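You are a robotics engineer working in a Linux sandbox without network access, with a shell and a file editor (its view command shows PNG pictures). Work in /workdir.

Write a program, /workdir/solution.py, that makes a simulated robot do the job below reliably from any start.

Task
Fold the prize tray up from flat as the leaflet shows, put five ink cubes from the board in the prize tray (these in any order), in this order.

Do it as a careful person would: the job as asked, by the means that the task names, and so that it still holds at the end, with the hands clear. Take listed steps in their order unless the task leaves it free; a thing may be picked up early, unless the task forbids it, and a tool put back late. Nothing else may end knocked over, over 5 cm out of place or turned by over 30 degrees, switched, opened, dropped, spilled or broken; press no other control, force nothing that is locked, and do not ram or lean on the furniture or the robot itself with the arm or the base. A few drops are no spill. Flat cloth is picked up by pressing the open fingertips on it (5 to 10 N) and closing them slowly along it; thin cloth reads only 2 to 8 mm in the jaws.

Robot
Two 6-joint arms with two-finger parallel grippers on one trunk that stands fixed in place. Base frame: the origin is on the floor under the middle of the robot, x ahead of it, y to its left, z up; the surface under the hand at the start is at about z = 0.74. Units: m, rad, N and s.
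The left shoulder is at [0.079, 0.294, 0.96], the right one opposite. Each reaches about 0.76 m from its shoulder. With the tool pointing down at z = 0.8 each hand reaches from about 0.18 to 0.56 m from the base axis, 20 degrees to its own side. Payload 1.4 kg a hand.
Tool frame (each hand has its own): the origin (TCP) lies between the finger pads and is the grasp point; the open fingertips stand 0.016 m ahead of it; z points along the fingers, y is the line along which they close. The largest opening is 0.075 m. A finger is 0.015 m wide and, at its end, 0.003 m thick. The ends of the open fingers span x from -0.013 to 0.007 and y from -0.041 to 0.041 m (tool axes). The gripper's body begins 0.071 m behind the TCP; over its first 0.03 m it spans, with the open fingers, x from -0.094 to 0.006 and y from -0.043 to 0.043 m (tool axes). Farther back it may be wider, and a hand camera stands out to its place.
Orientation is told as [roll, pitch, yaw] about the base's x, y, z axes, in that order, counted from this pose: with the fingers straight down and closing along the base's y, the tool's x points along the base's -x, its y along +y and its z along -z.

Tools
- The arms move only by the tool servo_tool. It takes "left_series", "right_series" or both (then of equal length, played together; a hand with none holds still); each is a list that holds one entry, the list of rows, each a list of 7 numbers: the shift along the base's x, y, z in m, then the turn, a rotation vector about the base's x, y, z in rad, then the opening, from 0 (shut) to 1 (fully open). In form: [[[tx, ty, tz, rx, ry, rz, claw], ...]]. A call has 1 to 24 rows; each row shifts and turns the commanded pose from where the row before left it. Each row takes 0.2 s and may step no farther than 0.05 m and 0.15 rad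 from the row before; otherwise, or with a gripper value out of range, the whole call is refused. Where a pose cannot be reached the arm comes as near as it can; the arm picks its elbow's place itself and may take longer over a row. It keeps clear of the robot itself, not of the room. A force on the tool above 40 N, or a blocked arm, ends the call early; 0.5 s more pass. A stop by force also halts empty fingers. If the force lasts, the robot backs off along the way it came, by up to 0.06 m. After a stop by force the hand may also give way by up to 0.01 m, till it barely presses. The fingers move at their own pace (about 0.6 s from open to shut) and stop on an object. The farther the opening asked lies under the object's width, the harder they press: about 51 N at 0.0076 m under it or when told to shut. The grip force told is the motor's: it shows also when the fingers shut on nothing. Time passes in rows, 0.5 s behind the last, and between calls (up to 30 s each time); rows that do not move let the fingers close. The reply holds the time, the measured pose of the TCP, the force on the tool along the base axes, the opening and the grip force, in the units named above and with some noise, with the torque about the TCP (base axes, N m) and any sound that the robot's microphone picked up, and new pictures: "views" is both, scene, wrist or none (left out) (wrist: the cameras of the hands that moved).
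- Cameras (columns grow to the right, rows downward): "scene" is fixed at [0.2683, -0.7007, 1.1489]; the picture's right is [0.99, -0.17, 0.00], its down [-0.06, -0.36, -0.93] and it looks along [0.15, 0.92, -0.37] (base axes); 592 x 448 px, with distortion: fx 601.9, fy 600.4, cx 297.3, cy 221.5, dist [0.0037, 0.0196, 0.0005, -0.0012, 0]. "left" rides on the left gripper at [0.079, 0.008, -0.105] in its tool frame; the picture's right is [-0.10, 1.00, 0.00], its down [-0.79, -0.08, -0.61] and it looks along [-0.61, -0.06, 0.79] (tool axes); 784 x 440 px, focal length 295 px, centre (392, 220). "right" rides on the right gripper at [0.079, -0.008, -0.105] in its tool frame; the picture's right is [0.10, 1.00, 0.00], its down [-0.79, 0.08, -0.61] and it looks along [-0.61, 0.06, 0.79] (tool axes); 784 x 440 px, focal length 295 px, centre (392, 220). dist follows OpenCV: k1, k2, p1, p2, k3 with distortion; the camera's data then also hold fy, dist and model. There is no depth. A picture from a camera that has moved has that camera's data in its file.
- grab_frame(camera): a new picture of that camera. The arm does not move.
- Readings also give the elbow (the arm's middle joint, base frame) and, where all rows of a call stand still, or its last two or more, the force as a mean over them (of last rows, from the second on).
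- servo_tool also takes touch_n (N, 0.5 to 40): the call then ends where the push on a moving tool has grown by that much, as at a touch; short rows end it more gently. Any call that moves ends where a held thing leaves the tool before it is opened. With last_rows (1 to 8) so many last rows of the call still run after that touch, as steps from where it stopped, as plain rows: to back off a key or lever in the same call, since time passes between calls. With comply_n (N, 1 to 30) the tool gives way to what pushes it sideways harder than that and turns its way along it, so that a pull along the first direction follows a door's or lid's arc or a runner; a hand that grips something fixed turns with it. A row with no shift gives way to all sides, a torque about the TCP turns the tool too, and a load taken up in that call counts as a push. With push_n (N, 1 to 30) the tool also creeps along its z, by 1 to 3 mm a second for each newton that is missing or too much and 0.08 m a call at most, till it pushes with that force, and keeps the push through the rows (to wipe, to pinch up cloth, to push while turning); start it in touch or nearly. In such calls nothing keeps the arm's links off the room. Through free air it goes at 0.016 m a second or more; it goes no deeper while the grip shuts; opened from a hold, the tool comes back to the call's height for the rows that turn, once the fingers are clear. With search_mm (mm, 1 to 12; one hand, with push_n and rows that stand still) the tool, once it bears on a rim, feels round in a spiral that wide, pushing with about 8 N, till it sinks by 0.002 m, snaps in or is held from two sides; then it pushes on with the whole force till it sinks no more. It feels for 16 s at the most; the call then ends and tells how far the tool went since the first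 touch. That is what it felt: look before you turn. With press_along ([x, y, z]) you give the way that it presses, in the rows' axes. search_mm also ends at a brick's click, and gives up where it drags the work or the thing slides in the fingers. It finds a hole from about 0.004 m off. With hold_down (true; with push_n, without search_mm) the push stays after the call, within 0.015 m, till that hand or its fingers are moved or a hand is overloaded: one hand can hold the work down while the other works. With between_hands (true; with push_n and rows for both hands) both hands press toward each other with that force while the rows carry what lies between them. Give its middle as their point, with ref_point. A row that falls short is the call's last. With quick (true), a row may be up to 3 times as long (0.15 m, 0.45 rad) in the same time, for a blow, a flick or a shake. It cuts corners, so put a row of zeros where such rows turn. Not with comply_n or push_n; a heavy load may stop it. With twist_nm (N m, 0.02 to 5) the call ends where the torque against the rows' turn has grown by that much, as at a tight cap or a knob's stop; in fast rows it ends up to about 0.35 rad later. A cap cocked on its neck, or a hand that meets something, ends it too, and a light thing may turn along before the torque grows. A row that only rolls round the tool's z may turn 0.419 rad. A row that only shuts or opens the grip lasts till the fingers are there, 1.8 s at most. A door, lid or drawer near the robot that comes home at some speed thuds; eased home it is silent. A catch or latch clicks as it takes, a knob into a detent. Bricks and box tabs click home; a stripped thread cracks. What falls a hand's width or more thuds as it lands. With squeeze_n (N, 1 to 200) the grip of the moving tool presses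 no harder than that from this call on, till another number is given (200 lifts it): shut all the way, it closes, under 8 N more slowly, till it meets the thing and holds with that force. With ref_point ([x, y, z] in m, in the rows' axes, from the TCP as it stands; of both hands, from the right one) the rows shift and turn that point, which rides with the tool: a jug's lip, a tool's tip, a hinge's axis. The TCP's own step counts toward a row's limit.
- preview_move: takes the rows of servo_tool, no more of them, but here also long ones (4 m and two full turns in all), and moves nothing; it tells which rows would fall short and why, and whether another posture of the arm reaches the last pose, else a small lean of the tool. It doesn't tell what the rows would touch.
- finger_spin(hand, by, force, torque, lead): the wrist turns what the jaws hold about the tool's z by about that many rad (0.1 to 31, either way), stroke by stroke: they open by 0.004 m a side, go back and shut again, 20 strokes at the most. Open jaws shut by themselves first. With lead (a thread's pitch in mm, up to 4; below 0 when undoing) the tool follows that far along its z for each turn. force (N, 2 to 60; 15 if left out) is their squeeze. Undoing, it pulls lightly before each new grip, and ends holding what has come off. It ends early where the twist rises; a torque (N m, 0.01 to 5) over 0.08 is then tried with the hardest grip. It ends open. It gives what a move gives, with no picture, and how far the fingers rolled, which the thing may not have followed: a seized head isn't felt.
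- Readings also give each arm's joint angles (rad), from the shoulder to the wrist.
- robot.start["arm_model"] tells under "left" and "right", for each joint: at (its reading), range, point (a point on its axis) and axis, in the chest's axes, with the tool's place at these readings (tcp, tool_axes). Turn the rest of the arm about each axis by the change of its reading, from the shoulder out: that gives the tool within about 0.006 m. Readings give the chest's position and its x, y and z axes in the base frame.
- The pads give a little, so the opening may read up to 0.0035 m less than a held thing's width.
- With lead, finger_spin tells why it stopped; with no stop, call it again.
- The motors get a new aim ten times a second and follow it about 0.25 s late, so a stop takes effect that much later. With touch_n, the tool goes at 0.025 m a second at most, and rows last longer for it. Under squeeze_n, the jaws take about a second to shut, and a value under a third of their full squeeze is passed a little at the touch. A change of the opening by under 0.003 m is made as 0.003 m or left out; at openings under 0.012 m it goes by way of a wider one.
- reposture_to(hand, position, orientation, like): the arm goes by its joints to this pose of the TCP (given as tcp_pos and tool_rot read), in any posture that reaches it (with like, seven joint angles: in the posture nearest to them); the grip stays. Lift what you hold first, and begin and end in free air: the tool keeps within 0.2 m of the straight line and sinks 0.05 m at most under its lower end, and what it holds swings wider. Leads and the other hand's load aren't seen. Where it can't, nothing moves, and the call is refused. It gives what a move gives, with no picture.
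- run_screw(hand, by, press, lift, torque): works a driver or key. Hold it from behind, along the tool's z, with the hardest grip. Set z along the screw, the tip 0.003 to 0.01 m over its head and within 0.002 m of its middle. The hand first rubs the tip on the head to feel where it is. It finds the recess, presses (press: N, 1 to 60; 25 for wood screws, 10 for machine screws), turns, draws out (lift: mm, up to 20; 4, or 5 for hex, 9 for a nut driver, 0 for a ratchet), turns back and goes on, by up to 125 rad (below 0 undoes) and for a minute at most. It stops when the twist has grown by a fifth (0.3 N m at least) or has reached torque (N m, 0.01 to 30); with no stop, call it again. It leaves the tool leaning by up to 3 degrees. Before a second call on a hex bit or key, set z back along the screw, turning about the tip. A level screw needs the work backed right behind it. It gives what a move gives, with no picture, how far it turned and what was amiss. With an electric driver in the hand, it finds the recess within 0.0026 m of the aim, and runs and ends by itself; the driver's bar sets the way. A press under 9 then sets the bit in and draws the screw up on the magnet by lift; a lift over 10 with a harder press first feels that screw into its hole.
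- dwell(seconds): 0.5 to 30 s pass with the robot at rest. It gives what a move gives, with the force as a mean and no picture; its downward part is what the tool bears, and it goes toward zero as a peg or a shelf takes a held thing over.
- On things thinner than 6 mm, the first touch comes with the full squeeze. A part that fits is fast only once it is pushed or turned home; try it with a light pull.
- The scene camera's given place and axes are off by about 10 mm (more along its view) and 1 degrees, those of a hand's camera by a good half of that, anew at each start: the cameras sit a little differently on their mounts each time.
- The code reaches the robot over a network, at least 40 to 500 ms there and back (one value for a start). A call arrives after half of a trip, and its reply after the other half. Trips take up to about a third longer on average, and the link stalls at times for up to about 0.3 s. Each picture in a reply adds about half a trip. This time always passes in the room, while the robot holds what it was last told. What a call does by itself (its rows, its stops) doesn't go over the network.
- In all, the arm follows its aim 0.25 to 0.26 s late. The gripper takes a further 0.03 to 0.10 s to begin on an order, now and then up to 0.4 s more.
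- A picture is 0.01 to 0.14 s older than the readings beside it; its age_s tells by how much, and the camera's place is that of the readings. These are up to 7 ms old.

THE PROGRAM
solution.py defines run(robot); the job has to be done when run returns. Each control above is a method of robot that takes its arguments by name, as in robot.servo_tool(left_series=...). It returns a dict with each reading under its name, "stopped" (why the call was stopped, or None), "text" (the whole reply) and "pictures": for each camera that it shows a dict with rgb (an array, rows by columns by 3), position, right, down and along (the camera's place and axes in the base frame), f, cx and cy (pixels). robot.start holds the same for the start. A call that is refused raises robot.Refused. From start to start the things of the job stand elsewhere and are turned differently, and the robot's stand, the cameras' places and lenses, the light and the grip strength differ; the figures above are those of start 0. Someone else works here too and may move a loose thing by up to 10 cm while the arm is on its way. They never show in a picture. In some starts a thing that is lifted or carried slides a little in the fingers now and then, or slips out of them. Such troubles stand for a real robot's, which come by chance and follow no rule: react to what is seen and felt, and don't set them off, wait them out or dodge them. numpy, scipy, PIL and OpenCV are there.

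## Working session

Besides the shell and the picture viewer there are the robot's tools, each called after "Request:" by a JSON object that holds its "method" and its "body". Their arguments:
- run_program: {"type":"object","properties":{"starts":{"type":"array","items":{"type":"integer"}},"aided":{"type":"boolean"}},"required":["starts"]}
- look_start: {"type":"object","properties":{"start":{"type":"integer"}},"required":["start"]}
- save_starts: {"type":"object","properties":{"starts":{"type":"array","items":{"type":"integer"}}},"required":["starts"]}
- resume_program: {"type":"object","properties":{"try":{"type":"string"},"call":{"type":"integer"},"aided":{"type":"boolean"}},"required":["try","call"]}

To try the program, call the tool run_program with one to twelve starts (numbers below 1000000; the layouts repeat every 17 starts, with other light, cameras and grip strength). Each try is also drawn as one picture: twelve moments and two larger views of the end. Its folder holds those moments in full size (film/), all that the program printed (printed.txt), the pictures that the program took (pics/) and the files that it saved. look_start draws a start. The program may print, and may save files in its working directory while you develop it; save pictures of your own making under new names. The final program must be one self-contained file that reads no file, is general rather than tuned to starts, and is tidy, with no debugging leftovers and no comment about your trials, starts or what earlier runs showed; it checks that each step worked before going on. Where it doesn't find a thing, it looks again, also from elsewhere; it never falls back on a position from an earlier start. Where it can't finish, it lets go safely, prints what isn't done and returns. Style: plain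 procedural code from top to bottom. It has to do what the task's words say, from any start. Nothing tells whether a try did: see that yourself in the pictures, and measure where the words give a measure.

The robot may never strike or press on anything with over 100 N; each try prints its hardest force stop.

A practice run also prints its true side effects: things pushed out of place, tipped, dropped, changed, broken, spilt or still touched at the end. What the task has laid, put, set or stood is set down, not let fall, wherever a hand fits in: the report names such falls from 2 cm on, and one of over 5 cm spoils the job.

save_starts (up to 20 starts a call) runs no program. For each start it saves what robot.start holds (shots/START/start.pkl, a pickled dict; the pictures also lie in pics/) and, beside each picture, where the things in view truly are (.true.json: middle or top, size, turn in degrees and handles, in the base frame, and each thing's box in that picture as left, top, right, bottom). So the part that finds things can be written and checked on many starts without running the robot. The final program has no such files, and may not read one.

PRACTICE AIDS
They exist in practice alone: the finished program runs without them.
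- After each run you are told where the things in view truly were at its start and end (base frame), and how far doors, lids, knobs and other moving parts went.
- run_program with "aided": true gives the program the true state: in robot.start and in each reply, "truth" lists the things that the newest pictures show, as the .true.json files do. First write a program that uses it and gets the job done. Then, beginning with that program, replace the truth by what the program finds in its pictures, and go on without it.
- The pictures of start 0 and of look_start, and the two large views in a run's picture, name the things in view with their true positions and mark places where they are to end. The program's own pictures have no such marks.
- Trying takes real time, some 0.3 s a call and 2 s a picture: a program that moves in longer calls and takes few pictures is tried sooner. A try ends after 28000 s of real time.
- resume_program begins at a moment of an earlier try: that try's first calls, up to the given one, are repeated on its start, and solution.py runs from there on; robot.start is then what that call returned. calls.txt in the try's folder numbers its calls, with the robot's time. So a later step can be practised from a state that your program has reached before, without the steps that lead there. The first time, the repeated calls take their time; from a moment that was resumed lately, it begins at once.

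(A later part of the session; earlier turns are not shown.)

```bash
cd /workdir && ls && wc -l *.py
```

```text
__pycache__
a_base.py
aid.py
b_arm.py
c_see.py
cal.pkl
ctl.py
d_fold.py
dev.py
kin.py
last.sh
mk.sh
mont.py
old
pics
res.sh
runs
shots
show.py
solution.py
stage0.py
start0
steps.py
t_c.py
t_lib.py
t_map.py
t_old.py
t_w.py
v
vis1.py
x1.py
x2.py
x3.py
    98 a_base.py
    13 aid.py
   200 b_arm.py
   387 c_see.py
   182 ctl.py
   401 d_fold.py
    53 dev.py
    36 kin.py
    12 mont.py
    16 show.py
  1184 solution.py
    49 stage0.py
   217 steps.py
    21 t_c.py
    15 t_lib.py
    16 t_map.py
    29 t_old.py
    16 t_w.py
    93 vis1.py
     7 x1.py
     9 x2.py
    45 x3.py
  3099 total
```

```bash
cd /workdir && cat a_base.py b_arm.py
```

```text
"""Fold the prize tray up from its flat blank, then put the five ink cubes from the board into it.

Lengths are in metres and angles in degrees, joint angles and rotation vectors in radians. Each hand is
commanded in a frame that lies on the table (origin 'c', axes 'T'). The tray is such a frame: x runs
across it, y along it; 'side' (-1, 1) picks a long wall and 'end' (-1, 1) an end wall.
"""
import cv2
import numpy as np
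from scipy.spatial.transform import Rotation

X, Y, UP = np.eye(3)
TABLE = dict(c=np.array([0.0, 0.0, 0.74]), T=np.eye(3))

# The blank.
CARD = 0.0018
WALL_HINGE, WALL = 0.0633, 0.044
EAR_HINGE = 0.0934
END_HINGE, OUTER, TOP, INNER = 0.0958, 0.0441, 0.0048, 0.0428
QUARTER = np.array([[58, 187.5], [61, 140], [64.5, 140], [65.3, 149], [69, 153.3], [90, 153.3], [103.3, 128],
                    [105.7, 94.5], [107.2, 94.5]]) / 1000
OUTLINE = np.vstack([QUARTER, QUARTER[::-1] * [1, -1], QUARTER * [-1, -1], QUARTER[::-1] * [-1, 1]])

# The hands, in their tool frames.
TCP, TIP = np.zeros(3), np.array([0.0, 0.0, 0.016])
OPEN = 0.074
DOWN = np.diag([-1.0, 1.0, -1.0])
FINGER = np.array([[-45, 0, -39.5], [-7.35, 0, 16], [6, 0, 16], [6, 2.5, 16], [6, 7.07, -10.6], [8.7, 18.3, -45]]) / 1000


# ---------------------------------------------------------------- geometry

def sin(angle):
    return np.sin(np.radians(angle))


def cos(angle):
    return np.cos(np.radians(angle))


def rotation(vector):
    return Rotation.from_rotvec(vector).as_matrix()


def rotation_vector(R):
    return Rotation.from_matrix(R).as_rotvec()


def about(axis, radians):
    K = np.array([[0, -axis[2], axis[1]], [axis[2], 0, -axis[0]], [-axis[1], axis[0], 0]])
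    return np.eye(3) + np.sin(radians) * K + (1 - np.cos(radians)) * K @ K


def yawed(angle):
    return about(UP, np.radians(angle))


def heading(direction):
    return np.degrees(np.arctan2(direction[1], direction[0]))


def leaning(direction, angle):
    """The turn that swings an upright tool's fingertips toward a level direction."""
    return about(np.cross(direction, UP), np.radians(angle))


def facing(direction):
    """Axes of an upright tool whose camera looks toward a level direction."""
    return yawed(heading(direction)) @ DOWN


def nearest_rotation(M):
    U, _, V = np.linalg.svd(M)
    return U @ V


def points_along(corners, step, trim=0.0):
    """Evenly spread points on a chain of lines, and the direction of the line at each."""
    points, directions = [], []
    for a, b in zip(corners[:-1], corners[1:]):
        length = np.linalg.norm(b - a)
        n = max(1, int((length - 2 * trim) / step))
        for i in range(n):
            points.append(a + (b - a) / length * (trim + (i + 0.5) / n * (length - 2 * trim)))
            directions.append((b - a) / length)
    return np.array(points), np.array(directions)


def solve(misfit, x, mean, spread, scale):
    """Robust least squares with a Gaussian prior. Gives the fit, its misfits and its covariance."""
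    for _ in range(3):
        r = misfit(x)
        J = np.stack([(misfit(x + step) - r) / 1e-3 for step in np.diag(spread) * 1e-3], 1)
        w = 1 / (1 + (r / scale) ** 2)
        H = J.T @ (J * w[:, None]) + np.eye(len(x))
        x = x - spread * np.linalg.solve(H, J.T @ (w * r) + (x - mean) / spread)
    return x, misfit(x), np.linalg.inv(H) * np.outer(spread, spread)


# ---------------------------------------------------------------- the arms

JOINTS = [0, 1, 3, 4, 5, 6]
STIFFNESS = np.array([80.0, 80.0, 80.0, 25.0, 10.0, 10.0])
STICTION = np.radians([0.25, 0.65, 0.45, 0.28, 0.42, 0.38])
# What the readings miss: joint offsets, shift and tilt of the arm's foot, shift of the tool, sag under gravity.
ERROR_MEAN = np.radians(np.r_[np.zeros(10), -1.2, np.zeros(3), 0.05, 0.12, 0.6, 0.8])
ERROR_SPREAD = np.r_[np.radians([3, 1.5, 1.5, 4, 3, 5]), 0.01, 0.01, 0.02, np.radians([0.7, 0.7]), [0.001] * 3,
                     np.radians([0.05, 0.08, 0.2, 0.3])]


def make_hand(robot, name):
    model = robot.start['arm_model'][name]
    axes = np.array(model['axis'])[JOINTS]
    chest = np.array(robot.start['chest position'])
    hand = dict(robot=robot, name=name, sign=1 if name == 'left' else -1, frame=TABLE,
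                q0=np.array(model['at'])[JOINTS], limits=np.array(model['range'])[JOINTS],
                points=np.array(model['point'])[JOINTS] + chest, axes=axes / np.linalg.norm(axes, axis=1)[:, None],
                tcp=np.array(model['tcp']) + chest, tool=nearest_rotation(np.array(model['tool_axes']).T),
                errors=ERROR_MEAN.copy(), clicks=0)
    hand['limits'][2, 0] = 0.3  # keep the elbow a little bent
    take_readings(hand, robot.start)
    forget_command(hand)
    hand['mount'] = find_mount(hand, robot.start['pictures'][name])
    return hand


def chain(hand, q):
    """Place and axes of the tool as the robot reads them, with a point on each joint's axis and that axis."""
    R, shift = np.eye(3), np.zeros(3)
    points, axes = np.zeros((6, 3)), np.zeros((6, 3))
    for i in range(6):
        points[i], axes[i] = R @ hand['points'][i] + shift, R @ hand['axes'][i]
        R = R @ about(hand['axes'][i], q[i] - hand['q0'][i])
        shift = points[i] - R @ hand['points'][i]
    return R @ hand['tcp'] + shift, R @ hand['tool'], points, axes


def gravity_torques(hand, q):
    p, _, points, axes = chain(hand, q)
    centres = np.array([(points[1] + points[2]) / 2, (points[2] + points[3]) / 2, points[4], (points[5] + p) / 2])
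    weights = 9.8 * np.array([1.4, 1.0, 0.7, 0.7])
    levers = [weights[k:] @ (centres[k:] - points[k + 1]) for k in range(4)]
    return np.array([lever[0] * axis[1] - lever[1] * axis[0] for lever, axis in zip(levers, axes[1:])])


def true_chain(hand, q, errors=None, frame=None):
    """The same as chain, with the arm's errors made up for, in the hand's frame."""
    errors = hand['errors'] if errors is None else errors
    frame = frame or hand['frame']
    p, R, points, axes = chain(hand, q + errors[:6] + np.r_[0, errors[14:] * gravity_torques(hand, q), 0])
    turn = frame['T'].T @ about(X, errors[9]) @ about(Y, errors[10])
    foot = hand['points'][0]
    origin = (foot + errors[6:9] - frame['c']) @ frame['T']
    return origin + turn @ (p + R @ errors[11:14] - foot), turn @ R, origin + (points - foot) @ turn.T, axes @ turn.T


def inverse(hand, forward, p, R, q):
    """Joint angles near q that bring the tool to a pose, and by how much they miss it."""
    for _ in range(30):
        p1, R1, points, axes = forward(hand, q)
        miss = np.r_[p - p1, 0.3 * rotation_vector(R @ R1.T)]
        if np.linalg.norm(miss) < 5e-5:
            break
        J = np.vstack([np.cross(axes, p1 - points).T, 0.3 * axes.T])
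        step = np.linalg.solve(J.T @ J + 5e-5 * np.eye(6), J.T @ miss)
        q = q + step * min(1, 0.4 / np.abs(step).max())
    return q, np.linalg.norm(miss)


def margin(hand, p, R, at=TIP):
    """How far the joints stay from their limits when the tool's point 'at' is at p; below zero if out of reach."""
    q, miss = inverse(hand, true_chain, p - R @ at, R, hand['q0'])
    return -1.0 if miss > 1e-3 else min((q - hand['limits'][:, 0]).min(), (hand['limits'][:, 1] - q).min())


def take_readings(hand, reply):
    name = hand['name']
    R = Rotation.from_euler('xyz', reply[name + '_tool_rot']).as_matrix() @ DOWN
    q = np.array(reply[name + '_joint angles'])[JOINTS]
    hand['q'] = inverse(hand, chain, np.array(reply[name + '_tcp_pos']), R, q)[0]
    hand['width'] = reply[name + '_width']
    hand['reply'] = reply
    hand['clicks'] += sum(line.count('click') for line in reply.get('text', '').split('\n') if line.startswith('heard'))


def forget_command(hand):
    hand.update(aim=hand['q'].copy(), slack=np.zeros(6), load=np.zeros(6), push=np.zeros(3), opening=hand['width'])


def pose(hand, at=TIP):
    p, R = true_chain(hand, hand['q'])[:2]
    return p + R @ at, R


def plan_rows(hand, way, at, step, turn, mode):
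    """Rows that lead the tool's point 'at' along a way, leading the soft joints by their friction and the wanted force.

    A stage of the way is (place, axes, opening, force); what is None or left out stays as it was.
    Mode 'free' starts from where the arm is; 'follow' does too, but keeps up the load that it bears there.
    """
    q, slack, opening, push = hand['aim'], hand['slack'], hand['opening'], hand['push']
    before, bias = q + slack + hand['load'], np.zeros(6)
    if mode == 'free':
        q, push, before = hand['q'], np.zeros(3), hand['q'] + slack
    if mode == 'follow':
        q, push, bias = hand['q'], np.zeros(3), np.clip(before - hand['q'] - slack, -0.12, 0.12)
    low, high = hand['limits'].T
    p, R = true_chain(hand, q)[:2]
    p, last = p + R @ at, chain(hand, before)
    rows, states = [], []
    for stage in way:
        p1, R1, opening1, push1 = [old if new is None else new for old, new in zip((p, R, opening, push), (*stage, *[None] * 4))]
        spin = rotation_vector(R1 @ R.T)
        n = int(max(1, np.ceil(max(np.linalg.norm(p1 - p) / step, np.linalg.norm(spin) / turn, np.linalg.norm(push1 - push) / 3))))
        for k in np.arange(1, n + 1) / n:
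            point, axes = p + k * (p1 - p), rotation(k * spin) @ R
            goal, miss = inverse(hand, true_chain, point - axes @ at, axes, q)
            if miss > 0.01 or np.abs(goal - q).max() > 0.8 or (goal < low - 0.1).any() or (goal > high + 0.1).any():
                raise ValueError('the %s hand cannot reach a place that it needs' % hand['name'])
            goal = np.clip(goal, low + 0.012, high - 0.012)
            q, slack = goal, np.clip(slack + 8 * (goal - q), -STICTION, STICTION)
            width, force = opening + k * (opening1 - opening), push + k * (push1 - push)
            points, axes = true_chain(hand, q)[2:]
            load = np.cross(axes, point - points) @ force / STIFFNESS + bias
            now = chain(hand, np.clip(q + slack + load, low + 0.005, high - 0.005))
            shift, twist = now[0] - last[0], rotation_vector(now[1] @ last[1].T)
            parts = int(max(1, np.ceil(max(np.linalg.norm(shift) / 0.048, np.linalg.norm(twist) / 0.145))))
            rows += [[float(v) for v in (*shift / parts, *twist / parts, np.clip(width / 0.075, 0, 1))]] * parts
            states += [dict(aim=q, slack=slack, load=load, opening=width, push=force)] * parts
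            last = now
        p, R, opening, push = p1, R1, opening1, push1
    return rows, states


def glide(hand, way, at=TIP, step=0.03, turn=0.1, mode=None, views=None, tag='', **options):
    """Move along a way (see plan_rows). False if the robot stopped short."""
    rows, states = plan_rows(hand, way, at, step, turn, mode)
    for first in range(0, len(rows), 24):
        last = min(first + 24, len(rows))
        if views and last == len(rows):
            options['views'] = views
        reply = hand['robot'].servo_tool(**{hand['name'] + '_series': [rows[first:last]]}, **options)
        take_readings(hand, reply)
        hand.update(states[last - 1])
        log(hand, reply, tag, at, states[-1]['aim'])  # DEV
        if reply['stopped'] or 'out of reach' in reply['text']:
            forget_command(hand)
            hand['opening'] = states[last - 1]['opening']
            return False
    return True


def place(hand, p, R, opening=None, at=TIP, tries=2, **options):
    """A short move in free air, corrected until the tool is there."""
    for _ in range(tries):
        if not glide(hand, [(p, R, opening)], at, mode='free', **options):
            return False
        p1, R1 = pose(hand, at)
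        if np.linalg.norm(p1 - p) < 0.0015 and np.linalg.norm(rotation_vector(R1 @ R.T)) < 0.009:
            break
    return True


def travel(hand, p, R, opening=None, at=TIP, height=0.09, **options):
    """Rise clear of the things, cross over by the joints and come down to a pose."""
    here, axes = pose(hand, at)
    low, high = hand['limits'].T
    ends = [np.clip(inverse(hand, true_chain, np.r_[point[:2], max(point[2], height)] - S @ at, S, seed)[0], low + 0.03, high - 0.03)
            for point, S, seed in ((here, axes, hand['q']), (p, R, hand['q0']))]
    n = int(np.abs(ends[1] - ends[0]).max() / 0.4) + 1
    poses = [true_chain(hand, q)[:2] for q in np.linspace(*ends, n + 1)]
    way = [(point + S @ at, S, opening if i else None) for i, (point, S) in enumerate(poses)]
    return glide(hand, way[int(here[2] > height):] + [(p, R), ()], at, step=0.04, turn=0.14, mode='free', **options)


def within_reach(hand, p, R):
    """The place nearest to p, on the way to the middle of the hand's range, that the fingertips reach."""
    frame = hand['frame']
    middle = frame['T'].T @ (np.array([0.36, 0.2 * hand['sign'], TABLE['c'][2] + p[2]]) - frame['c'])
    for point in np.linspace(p, middle, 11):
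        if (frame['c'] + frame['T'] @ point)[0] > 0.27 and margin(hand, point, R) > 0.08:
            return point
    return None


def upright_for(hand, p, direction):
    """Of the two upright postures whose jaws close along a direction, the easier one to take."""
    now = pose(hand)[1]
    return max((facing(s * np.cross(UP, direction)) for s in (1, -1)),
               key=lambda R: min(0.6, margin(hand, p, R)) - 0.03 * np.linalg.norm(rotation_vector(R @ now.T)))


def park(hand):
    frame, hand['frame'] = hand['frame'], TABLE
    done = travel(hand, np.array([0.3, 0.4 * hand['sign'], 0.18]), DOWN, OPEN, height=0.14, squeeze_n=200)
    hand['frame'] = frame
    return done
```

```bash
cd /workdir && cat d_fold.py
```

```text
# ---------------------------------------------------------------- moving the tray

def awkwardness(tray, centres, end):
    """How badly each place suits the tray, with the given end to the left and still to be folded."""
    near = 0.075 if min(tray['wall'].values()) > 60 else 0.118
    back = 0.12 if tray['end'][-end][0] > 60 else 0.2
    needs = np.array([(-0.06, -back, 4), (0, -back, 4), (0.06, -back, 4), (0.125, -0.1, 2), (0.125, 0.1, 2), (-near, -0.05, 1),
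                      (-near, 0.05, 1), (-0.045, 0.15, 0.5), (0.045, 0.15, 0.5), (0, 0.2, 0.1)])
    lack = np.maximum(0, 0.008 - room_at(tray, centres[:, None, :2] + needs[:, :2]))
    x, y = centres[:, 0], centres[:, 1]
    return lack @ needs[:, 2] + 0.15 * np.abs(x - 0.385) + np.maximum(0, 0.35 - x) + 0.08 * np.abs(y - 0.15)


def best_place(tray, end):
    """The best place for the tray, and how much worse its present one is."""
    centres = plane(np.arange(0.34, 0.47, 0.005), np.arange(-0.05, 0.35, 0.005), TABLE['c'][2]).reshape(-1, 3)
    cost = awkwardness(tray, centres, end)
    return centres[np.argmin(cost)], awkwardness(tray, tray['c'][None], end)[0] - cost.min()


def drag(hand, tray, goal):
    """Draw the flat blank toward a place with the fingertips pressed lightly on it."""
    shift = tray['T'].T @ (goal - tray['c'])
    along = shift / np.linalg.norm(shift)
    spot = 0.04 * along + CARD * UP
    R = leaning(tray['T'].T @ X, 12) @ tray['T'].T @ DOWN
    if travel(hand, spot + 0.06 * UP, R, 0.05, views='wrist') and still_there(hand, tray) and place(hand, spot + 0.006 * UP, R):
        glide(hand, [(spot,), (None, None, None, -DRAG * UP)], step=0.005, tag='drag on')
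        glide(hand, [(None, None, None, 0.6 * DRAG * along - DRAG * UP), (spot + shift,), ()], step=0.008, tag='dragged')
        glide(hand, [(pose(hand)[0] + 0.06 * UP,)], mode='free', tag='drag off')


def carry(hand, tray, goal, turn):
    """Take the tray by a long wall, slide it to a place and turn it there as far as the wrist allows."""
    shift = tray['T'].T @ (goal - tray['c'])
    stages = [(0 * X, 0), (shift / 2, 0), (shift, 0)] + [(shift, a) for a in np.linspace(0, turn, int(abs(turn) / 10) + 2)[1:]]
    ways = []
    for side, wall in tray['wall'].items():
        for R in (leaning(side * X, wall - 90) @ facing(s * Y) for s in (1, -1) if wall > 60):
            way, worst = [], 0.3
            for offset, angle in stages:
                stage = offset + yawed(angle) @ wall_point(side, wall, 0.02, 0.0), yawed(angle) @ R
                spare = margin(hand, *stage)
                if spare < 0.08:
                    break
                way, worst = way + [stage], min(worst, spare)
            ways.append((len(way) + worst, way))
    way = max(ways, key=lambda option: option[0])[1]
    if len(way) < 2:
        raise ValueError('no long wall of the tray is within reach')
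    p, R = way[0]
    if not (travel(hand, p - 0.055 * R[:, 2], R, 0.03, views='wrist', squeeze_n=200) and still_there(hand, tray) and place(hand, p, R)):
        return
    if glide(hand, [(None, None, 0.0), (), ()], squeeze_n=30, tag='wall gripped') and hand['width'] < 0.006:
        glide(hand, [(point + 0.004 * UP, axes) for point, axes in way] + [way[-1], ()], step=0.015, tag='carried %d' % len(way))
    p, R = pose(hand)
    glide(hand, [(None, None, 0.03), (), (), (p - 0.05 * R[:, 2],)], mode='free', squeeze_n=200, tag='let go')
    if len(way) > 2:
        expect_move(tray, way[0], (p, R))


def expect_move(tray, before, after):
    """Take the tray to have gone along with the hand, until the next look."""
    turn = yawed(heading((after[1] @ before[1].T)[:, 0]))
    shift = (after[0] - turn @ before[0]) * [1, 1, 0]
    tray.update(c=tray['c'] + tray['T'] @ shift, T=tray['T'] @ turn)


def settle(hand, tray, end):
    """Bring the tray to a good place with the given end to the left. True if it had to be moved."""
    for moves in range(6):
        turn = (90 - heading(end * tray['T'][:, 1]) + 240) % 360 - 240  # a half turn swings that end past the robot's side
        goal, gain = best_place(tray, end)
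        if abs(turn) < 14 and gain < 0.012:
            return moves > 0
        say('-- settle', goal, gain, turn)  # DEV
        carry(hand, tray, goal, turn)
        look(hand, tray, 0 * X, Y)
    raise ValueError('the tray does not let itself be moved')


# ---------------------------------------------------------------- folding with one hand
# One finger pins the card to the table while the other bends a flap. A 'pinch' holds the pinned spot,
# the direction 'out' from there to the other finger, and the tool's upright axes.

def pin_tip(pinch, width):
    return TIP - np.sign(pinch['upright'][:, 1] @ pinch['out']) * width / 2 * Y


def pinch_pose(pinch, roll, width):
    """Place and axes of the tool when it is rolled about the pinning fingertip, which lifts the other one."""
    R = leaning(pinch['out'], roll) @ pinch['upright']
    return pinch['spot'] + 0.003 * max(0, sin(roll)) * UP - R @ pin_tip(pinch, width), R


def note_spot(hand, pinch):
    pinch['spot'] = np.r_[pose(hand, pin_tip(pinch, hand['width']))[0][:2], CARD]


def plan_pinch(hand, hinge, out, inset, most, aside=0.0):
    """The pinch, inset from a hinge, in the posture that can roll farthest; 'top' tells how far, up to 'most'."""
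    options = []
    for along in (np.cross(UP, out), np.cross(out, UP)):
        pinch = dict(spot=hinge - inset * out - aside * along + CARD * UP, out=out, upright=facing(along), hinge=hinge, top=-1)
        for roll in np.linspace(0, most, 10):
            if margin(hand, *pinch_pose(pinch, roll, 0.065), TCP) < 0.07:
                break
            pinch['top'] = roll
        options.append((pinch['top'] - 2 * np.linalg.norm(rotation_vector(pinch['upright'] @ pose(hand)[1].T)), pinch))
    return max(options, key=lambda option: option[0])[1]


def land(hand, tray, pinch, roll, press, width=OPEN):
    p, R = pinch_pose(pinch, roll, width)
    done = (travel(hand, p + 0.06 * UP, R, width, TCP, views='wrist', squeeze_n=200) and still_there(hand, tray)
            and place(hand, p + 0.006 * UP, R, width, TCP) and glide(hand, [(p,), (None, None, None, -press * UP)], TCP, step=0.005))
    note_spot(hand, pinch)
    return done


def leave(hand, pinch, width=OPEN):
    """Let the flap spring back while the card is still pinned, then lift off."""
    if hand['push'][2] > -1:
        return glide(hand, [(None, None, width), (), (pose(hand)[0] + 0.03 * UP,)], mode='free', squeeze_n=200)
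    roll = np.degrees(rotation_vector(pose(hand)[1] @ pinch['upright'].T) @ np.cross(pinch['out'], UP))
    hand['opening'] = hand['width']
    note_spot(hand, pinch)
    way = [(*pinch_pose(pinch, roll, w), w, -8 * UP) for w in np.linspace(hand['width'], width, int(abs(width - hand['width']) / 0.01) + 2)]
    return glide(hand, way + [(), (way[-1][0] + 0.05 * UP, None, None, 0 * UP)], TCP, squeeze_n=200)


def lift_flap(hand, tray, pinch, length, rest):
    """Catch a low flap's edge on the free finger's pad and roll the hand, which bends the flap some way up."""
    reach, height = length * cos(rest), length * sin(rest)
    if not land(hand, tray, pinch, -2, 20):
        return
    width = (pinch['hinge'] - pinch['spot']) @ pinch['out'] + reach
    hand['opening'] = width - 0.014
    if not glide(hand, [pinch_pose(pinch, -1.5, width), ()], TCP, squeeze_n=17, tag='closed %.1f' % (width * 1000)):
        return
    note_spot(hand, pinch)
    angles = np.arange(rest, 125)
    ahead, above = hand['width'] - reach + length * cos(angles), length * sin(angles)
    span = np.hypot(ahead, above)
    rolls = np.degrees(np.arctan2(above, ahead) - np.arcsin(np.minimum(1, height / span)))
    widths = np.sqrt(np.maximum(0, span ** 2 - height ** 2))
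    top = min(pinch['top'], np.interp(60, angles - rolls, rolls))
    hand['opening'] = np.interp(top, rolls, widths) - 0.012
    glide(hand, [pinch_pose(pinch, roll, np.interp(roll, rolls, widths)) for roll in np.linspace(0, top, int(top / 7) + 2)[1:]], TCP, turn=0.14, tag='rolled %d' % top)


def fold_flap(hand, tray, pinch, peak, radius):
    """Close the jaws on a steep flap, so that the free fingertip bends it past square to the peak angle."""
    if not land(hand, tray, pinch, 0, 22):
        return
    inset = (pinch['hinge'] - pinch['spot']) @ pinch['out']
    way = [(*pinch_pose(pinch, 2, 0.068), 0.068)]
    for angle in np.arange(peak, 79, -12)[::-1]:
        roll = min(pinch['top'], heading([inset + radius * cos(angle) + CARD * sin(angle), radius * sin(angle) - CARD * cos(angle)]))
        width = min(0.066, (inset * sin(angle) + CARD) / sin(angle - roll))
        way.append((*pinch_pose(pinch, roll, width), width))
    glide(hand, way + [()], TCP, squeeze_n=25, turn=0.07, tag='folded %d in%.0f' % (peak, inset * 1000))


def wall_pinch(hand, side, rest):
    return plan_pinch(hand, side * WALL_HINGE * X, side * X, min(0.046, 0.0695 - WALL * cos(rest) - 0.002 * (rest > 5)), 36)


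def bend_wall(hand, tray, side):
    """One stroke that brings a long wall nearer to upright."""
    rest = tray['wall'][side] if tray['wall'][side] > 4 else 0
    pinch = wall_pinch(hand, side, rest)
    if rest < 45:
        lift_flap(hand, tray, pinch, WALL, rest)
    elif rest < 65:
        fold_flap(hand, tray, pinch, 142, 0.026)
    else:
        fold_flap(hand, tray, pinch, 158, 0.031)
    leave(hand, pinch)


def ear_pinches(hand, side, end):
    """The pinches that draw an ear in from straight, from first to last."""
    spot = np.array([0.016 * side, 0.074 * end, CARD])
    turns = [yawed(-side * end * angle) for angle in (60, 50, 40, 30, 20, 10, 2, 0, 0, 0)]
    options = [[dict(spot=spot, out=turn @ (end * Y), upright=turn @ facing(s * X)) for turn in turns] for s in (1, -1)]
    spare = [min(margin(hand, *pinch_pose(pinch, 10, OPEN), TCP) for pinch in (pinches[0], pinches[-1])) for pinches in options]
    return options[np.argmax(spare)] if max(spare) > 0.08 else None


def bend_ear(hand, tray, side, end):
    """One stroke that brings an ear nearer to square."""
    if tray['ear'][side, end] < 40:
        # One finger pins the floor; the other swings round from outside and draws the ear in.
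        first, *others = ear_pinches(hand, side, end)
        pinch = first
        if land(hand, tray, first, 10, 12):
            widths = OPEN, OPEN, 0.07, 0.064, 0.054, 0.044, 0.034, 0.024, 0.014
            glide(hand, [(*pinch_pose(dict(pinch, spot=first['spot']), 10, w), w) for pinch, w in zip(others, widths)] + [()], TCP, squeeze_n=12, tag='ear turned')
            pinch = others[-1]
        leave(hand, pinch)
    else:
        # One finger pins the end flap; as the jaws open, the back of the other pushes the ear past square.
        upright = upright_for(hand, np.array([0.03 * side, 0.11 * end, 0]), Y)
        across = 0.043 if upright[0, 0] * side > 0 else 0.02
        pinch = dict(spot=np.array([across * side, 0.143 * end, CARD]), out=-end * Y, upright=upright)
        if land(hand, tray, pinch, 8, 14, 0.014):
            glide(hand, [(*pinch_pose(pinch, 8, w), w) for w in np.linspace(0.014, OPEN, 8)[1:]] + [()], TCP, tag='ear creased')
        leave(hand, pinch, 0.03)


def bend_inner_wall(hand, tray, end):
    rest = tray['end'][end][1] if tray['end'][end][1] > 4 else 0
    length = INNER + TOP / 2
    inset = min(0.03, 0.0695 - length * cos(rest) - 0.002 * (rest > 5))
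    pinch = plan_pinch(hand, end * (END_HINGE + OUTER + TOP / 2) * Y, end * Y, inset, 34, 0.008)
    lift_flap(hand, tray, pinch, length, rest)
    leave(hand, pinch)


def crease_top(hand, tray, end):
    """Press the inner wall flat on the free pad and roll, which breaks the second crease of the narrow top."""
    pinch = plan_pinch(hand, end * END_HINGE * Y, end * Y, -0.028, 16, 0.008)
    if land(hand, tray, pinch, 1, 25, 0.06):
        flush = 0.0505 - (pinch['spot'] - pinch['hinge']) @ pinch['out']
        if glide(hand, [(*pinch_pose(pinch, 1, w), w) for w in np.linspace(0.06, flush + 0.004, 5)[1:]] + [()], TCP, squeeze_n=16, tag='near'):
            hand['opening'] = 0.003
            for roll, less in ((1, 0), (9, 0.004), (16, 0.008)):
                if not glide(hand, [pinch_pose(pinch, roll, flush - less), ()], TCP, tag='top %d' % roll):
                    break
    leave(hand, pinch)


# ---------------------------------------------------------------- closing an end with both hands

def hold_floor(hand, tray, end):
    """Pin the floor near the other end, leaning away from the end that is being closed."""
    for lean, along in ((26, 0.052), (34, 0.042), (42, 0.032)):
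        spot = -along * end * Y + CARD * UP
        R = leaning(end * Y, lean) @ tray['T'].T @ yawed(heading(end * tray['T'][:, 1]) - 90) @ DOWN
        if min(margin(hand, spot, R), margin(hand, spot - 0.07 * R[:, 2], R)) > 0.08:
            return (travel(hand, spot - 0.07 * R[:, 2], R, 0.0, views='wrist', squeeze_n=200) and still_there(hand, tray)
                    and place(hand, spot + 0.007 * UP, R) and glide(hand, [(spot,), (None, None, None, -15 * UP)], step=0.005, tag='hold %d' % lean))
    raise ValueError('the right hand cannot reach the tray')


def release_floor(hand):
    p, R = pose(hand)
    glide(hand, [(p - 0.07 * R[:, 2], R, None, 0 * UP)])
    park(hand)


def erect(hand, tray, end):
    """Grip the inner wall and pull the outer wall up by it."""
    upright = upright_for(hand, end * END_HINGE * Y + 0.03 * UP, Y)

    def grip(outer, curl):
        return end_point(end, outer, curl, 0.0, OUTER + TOP + 0.022), leaning(end * Y, np.clip(outer + curl - 90, -20, 20)) @ upright

    p, R = grip(*tray['end'][end])
    if not (travel(hand, p - 0.05 * R[:, 2], R, 0.03, height=0.11, squeeze_n=200) and place(hand, p, R, tag='start')
            and glide(hand, [(None, None, 0.0), ()], squeeze_n=30, tag='gripped')):
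        return
    for outer, top, total in ((30, 62, 102), (55, 80, 105), (70, 90, 108), (80, 95, 110), (45, 75, 110)):
        s, h = np.array([[cos(a), sin(a)] for a in (outer, top, total)]).T @ [OUTER, TOP, 0.022]
        stage = np.array([0, end * (END_HINGE + s), h + CARD / 2]), leaning(end * Y, total - 90) @ upright
        if not glide(hand, [stage, ()], step=0.005, mode='follow' if outer != 45 else 'free', tag='raised %d' % outer):
            break
    p, R = pose(hand)
    glide(hand, [(None, None, 0.05), (), (), (p - 0.03 * R[:, 2],), (p + 0.06 * UP, upright)], mode='free', squeeze_n=200, tag='away')


def tuck(hand, tray, end):
    """One finger pushes the outer wall upright while the other rolls the inner wall over the ears and down inside them."""
    upright = upright_for(hand, end * END_HINGE * Y + 0.03 * UP, Y)
    pinch = dict(out=-end * Y, upright=upright)

    def outer_tip(outside, height, lean, width):
        R = leaning(-end * Y, lean) @ upright
        return np.array([0, end * (END_HINGE + outside / 1000), height / 1000]) - R @ pin_tip(pinch, width / 1000), R, width / 1000

    if not (travel(hand, *outer_tip(75, 75, 30, 32), TCP, height=0.11, squeeze_n=200) and place(hand, *outer_tip(70, 34, 30, 32), TCP, tag='start')):
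        return False
    return all(glide(hand, [outer_tip(*stage), ()], TCP, step=0.006, mode='follow', squeeze_n=20, tag='tuck %d %d' % stage[:2])
               for stage in ((42, 34, 30, 32), (24, 35, 30, 32), (10, 35, 28, 32), (7, 33, 10, 30), (6, 26, 0, 24), (4, 20, 0, 15)))


def latch(hand, end):
    """Squeeze the double wall lightly and slide down it until both tabs have clicked into the floor."""
    upright = upright_for(hand, end * END_HINGE * Y + 0.03 * UP, Y)
    heard = hand['clicks']
    for squeeze in (9, 7, 11, 9):
        spot = end * (END_HINGE - 0.003) * Y
        place(hand, spot + 0.034 * UP, upright, 0.013, squeeze_n=200, tag='up')
        glide(hand, [(spot + 0.03 * UP, None, 0.0), (), (), ()], squeeze_n=squeeze, tag='shut %d' % squeeze)
        for height, press in ((0.024, 1.4), (0.012, 1.7)):
            glide(hand, [(spot + height * UP, None, None, -press * squeeze * UP), ()], tag='slid')
        glide(hand, [(None, None, 0.013, 0 * UP), ()], squeeze_n=200)
        if hand['clicks'] >= heard + 2:
            return True
    return False


def close_end(left, right, tray, end):
    focus = end * 0.12 * Y
    travel(left, end * 0.19 * Y + 0.13 * UP, upright_for(left, focus, Y), OPEN)
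    latched = False
    if hold_floor(right, tray, end):
        for _ in range(3):
            if tray['end'][end][0] < 26:
                erect(left, tray, end)
                look(left, tray, focus, end * Y, [end])
        if tray['end'][end][0] >= 26:
            latched = tuck(left, tray, end) and latch(left, end)
            glide(left, [(None, None, 0.035), (), (pose(left)[0] * [1, 1, 0] + 0.09 * UP,)], mode='free', squeeze_n=200, tag='away')
    release_floor(right)
    return latched


# ---------------------------------------------------------------- the leaflet's steps

def left_end(tray):
    return 1 if tray['T'][1, 1] > 0 else -1


def raise_long_walls(hand, tray):
    end = left_end(tray)
    for _ in range(5):
        ease = {side: min(wall_pinch(hand, side, rest)['top'] for rest in (0, 60)) - 0.1 * side * end for side in (-1, 1)}
        if max(ease.values()) > 29:
            break
        say('-- drag', ease, best_place(tray, end))  # DEV
        drag(hand, tray, best_place(tray, end)[0])
        look(hand, tray, 0 * X, Y)
    for side in sorted(ease, key=ease.get, reverse=True):
        for _ in range(25):
            if tray['wall'][side] >= 78:
                break
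            if tray['wall'][-side] > 60:
                settle(hand, tray, end)
            bend_wall(hand, tray, side)
            look(hand, tray, side * WALL_HINGE * X, side * X)
        if tray['wall'][side] < 70:
            raise ValueError('a long wall does not stay up')


def turn_in_ears(hand, tray, end):
    for _ in range(14):
        look(hand, tray, end * 0.11 * Y, end * Y, [end])
        if settle(hand, tray, left_end(tray)):
            continue
        low = min((-1, 1), key=tray['wall'].get)
        side = min((-1, 1), key=lambda side: tray['ear'][side, end])
        if tray['wall'][low] < 68:
            bend_wall(hand, tray, low)
        elif tray['ear'][side, end] < 74:
            bend_ear(hand, tray, side, end)
        else:
            return
    raise ValueError('the ears do not stay in')


def fold_end(left, right, tray, end):
    creases = 0
    for _ in range(30):
        outer, curl = tray['end'][end]
        if settle(left, tray, end):
            pass
        elif outer < 15 and (min(tray['ear'][side, end] for side in (-1, 1)) < 68 or min(tray['wall'].values()) < 66):
            turn_in_ears(left, tray, end)
        elif outer < 15 and curl < 45:
            bend_inner_wall(left, tray, end)
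        elif outer < 15 and curl < 86 and creases < 3:
            crease_top(left, tray, end)
            creases += 1
        else:
            save_state('close%d_%d' % (end, DEV['n']), left, right, tray)  # DEV
            latched = close_end(left, right, tray, end)
            look(left, tray, end * 0.11 * Y, end * Y, [end])
            if tray['end'][end][0] > 80 and tray['end'][end][1] > 165:
                return
            if DEV.get('once'): raise ValueError('not latched')  # DEV
        look(left, tray, end * 0.12 * Y, end * Y, [end])
    raise ValueError('an end wall does not latch')


def fold_tray(left, right, tray):
    raise_long_walls(left, tray)
    save_state('walls', left, right, tray)  # DEV
    end = left_end(tray)
    turn_in_ears(left, tray, end)
    if all(ear_pinches(left, side, -end) and margin(left, np.array([0.04 * side, -0.15 * end, 0.06]), upright_for(left, 0 * X, Y)) > 0.1 for side in (-1, 1)):
        turn_in_ears(left, tray, -end)
        look(left, tray, end * 0.12 * Y, end * Y, [end])
    save_state('ears', left, right, tray)  # DEV
    fold_end(left, right, tray, end)
    save_state('end1', left, right, tray)  # DEV
    fold_end(left, right, tray, -end)
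    save_state('end2', left, right, tray)  # DEV
```

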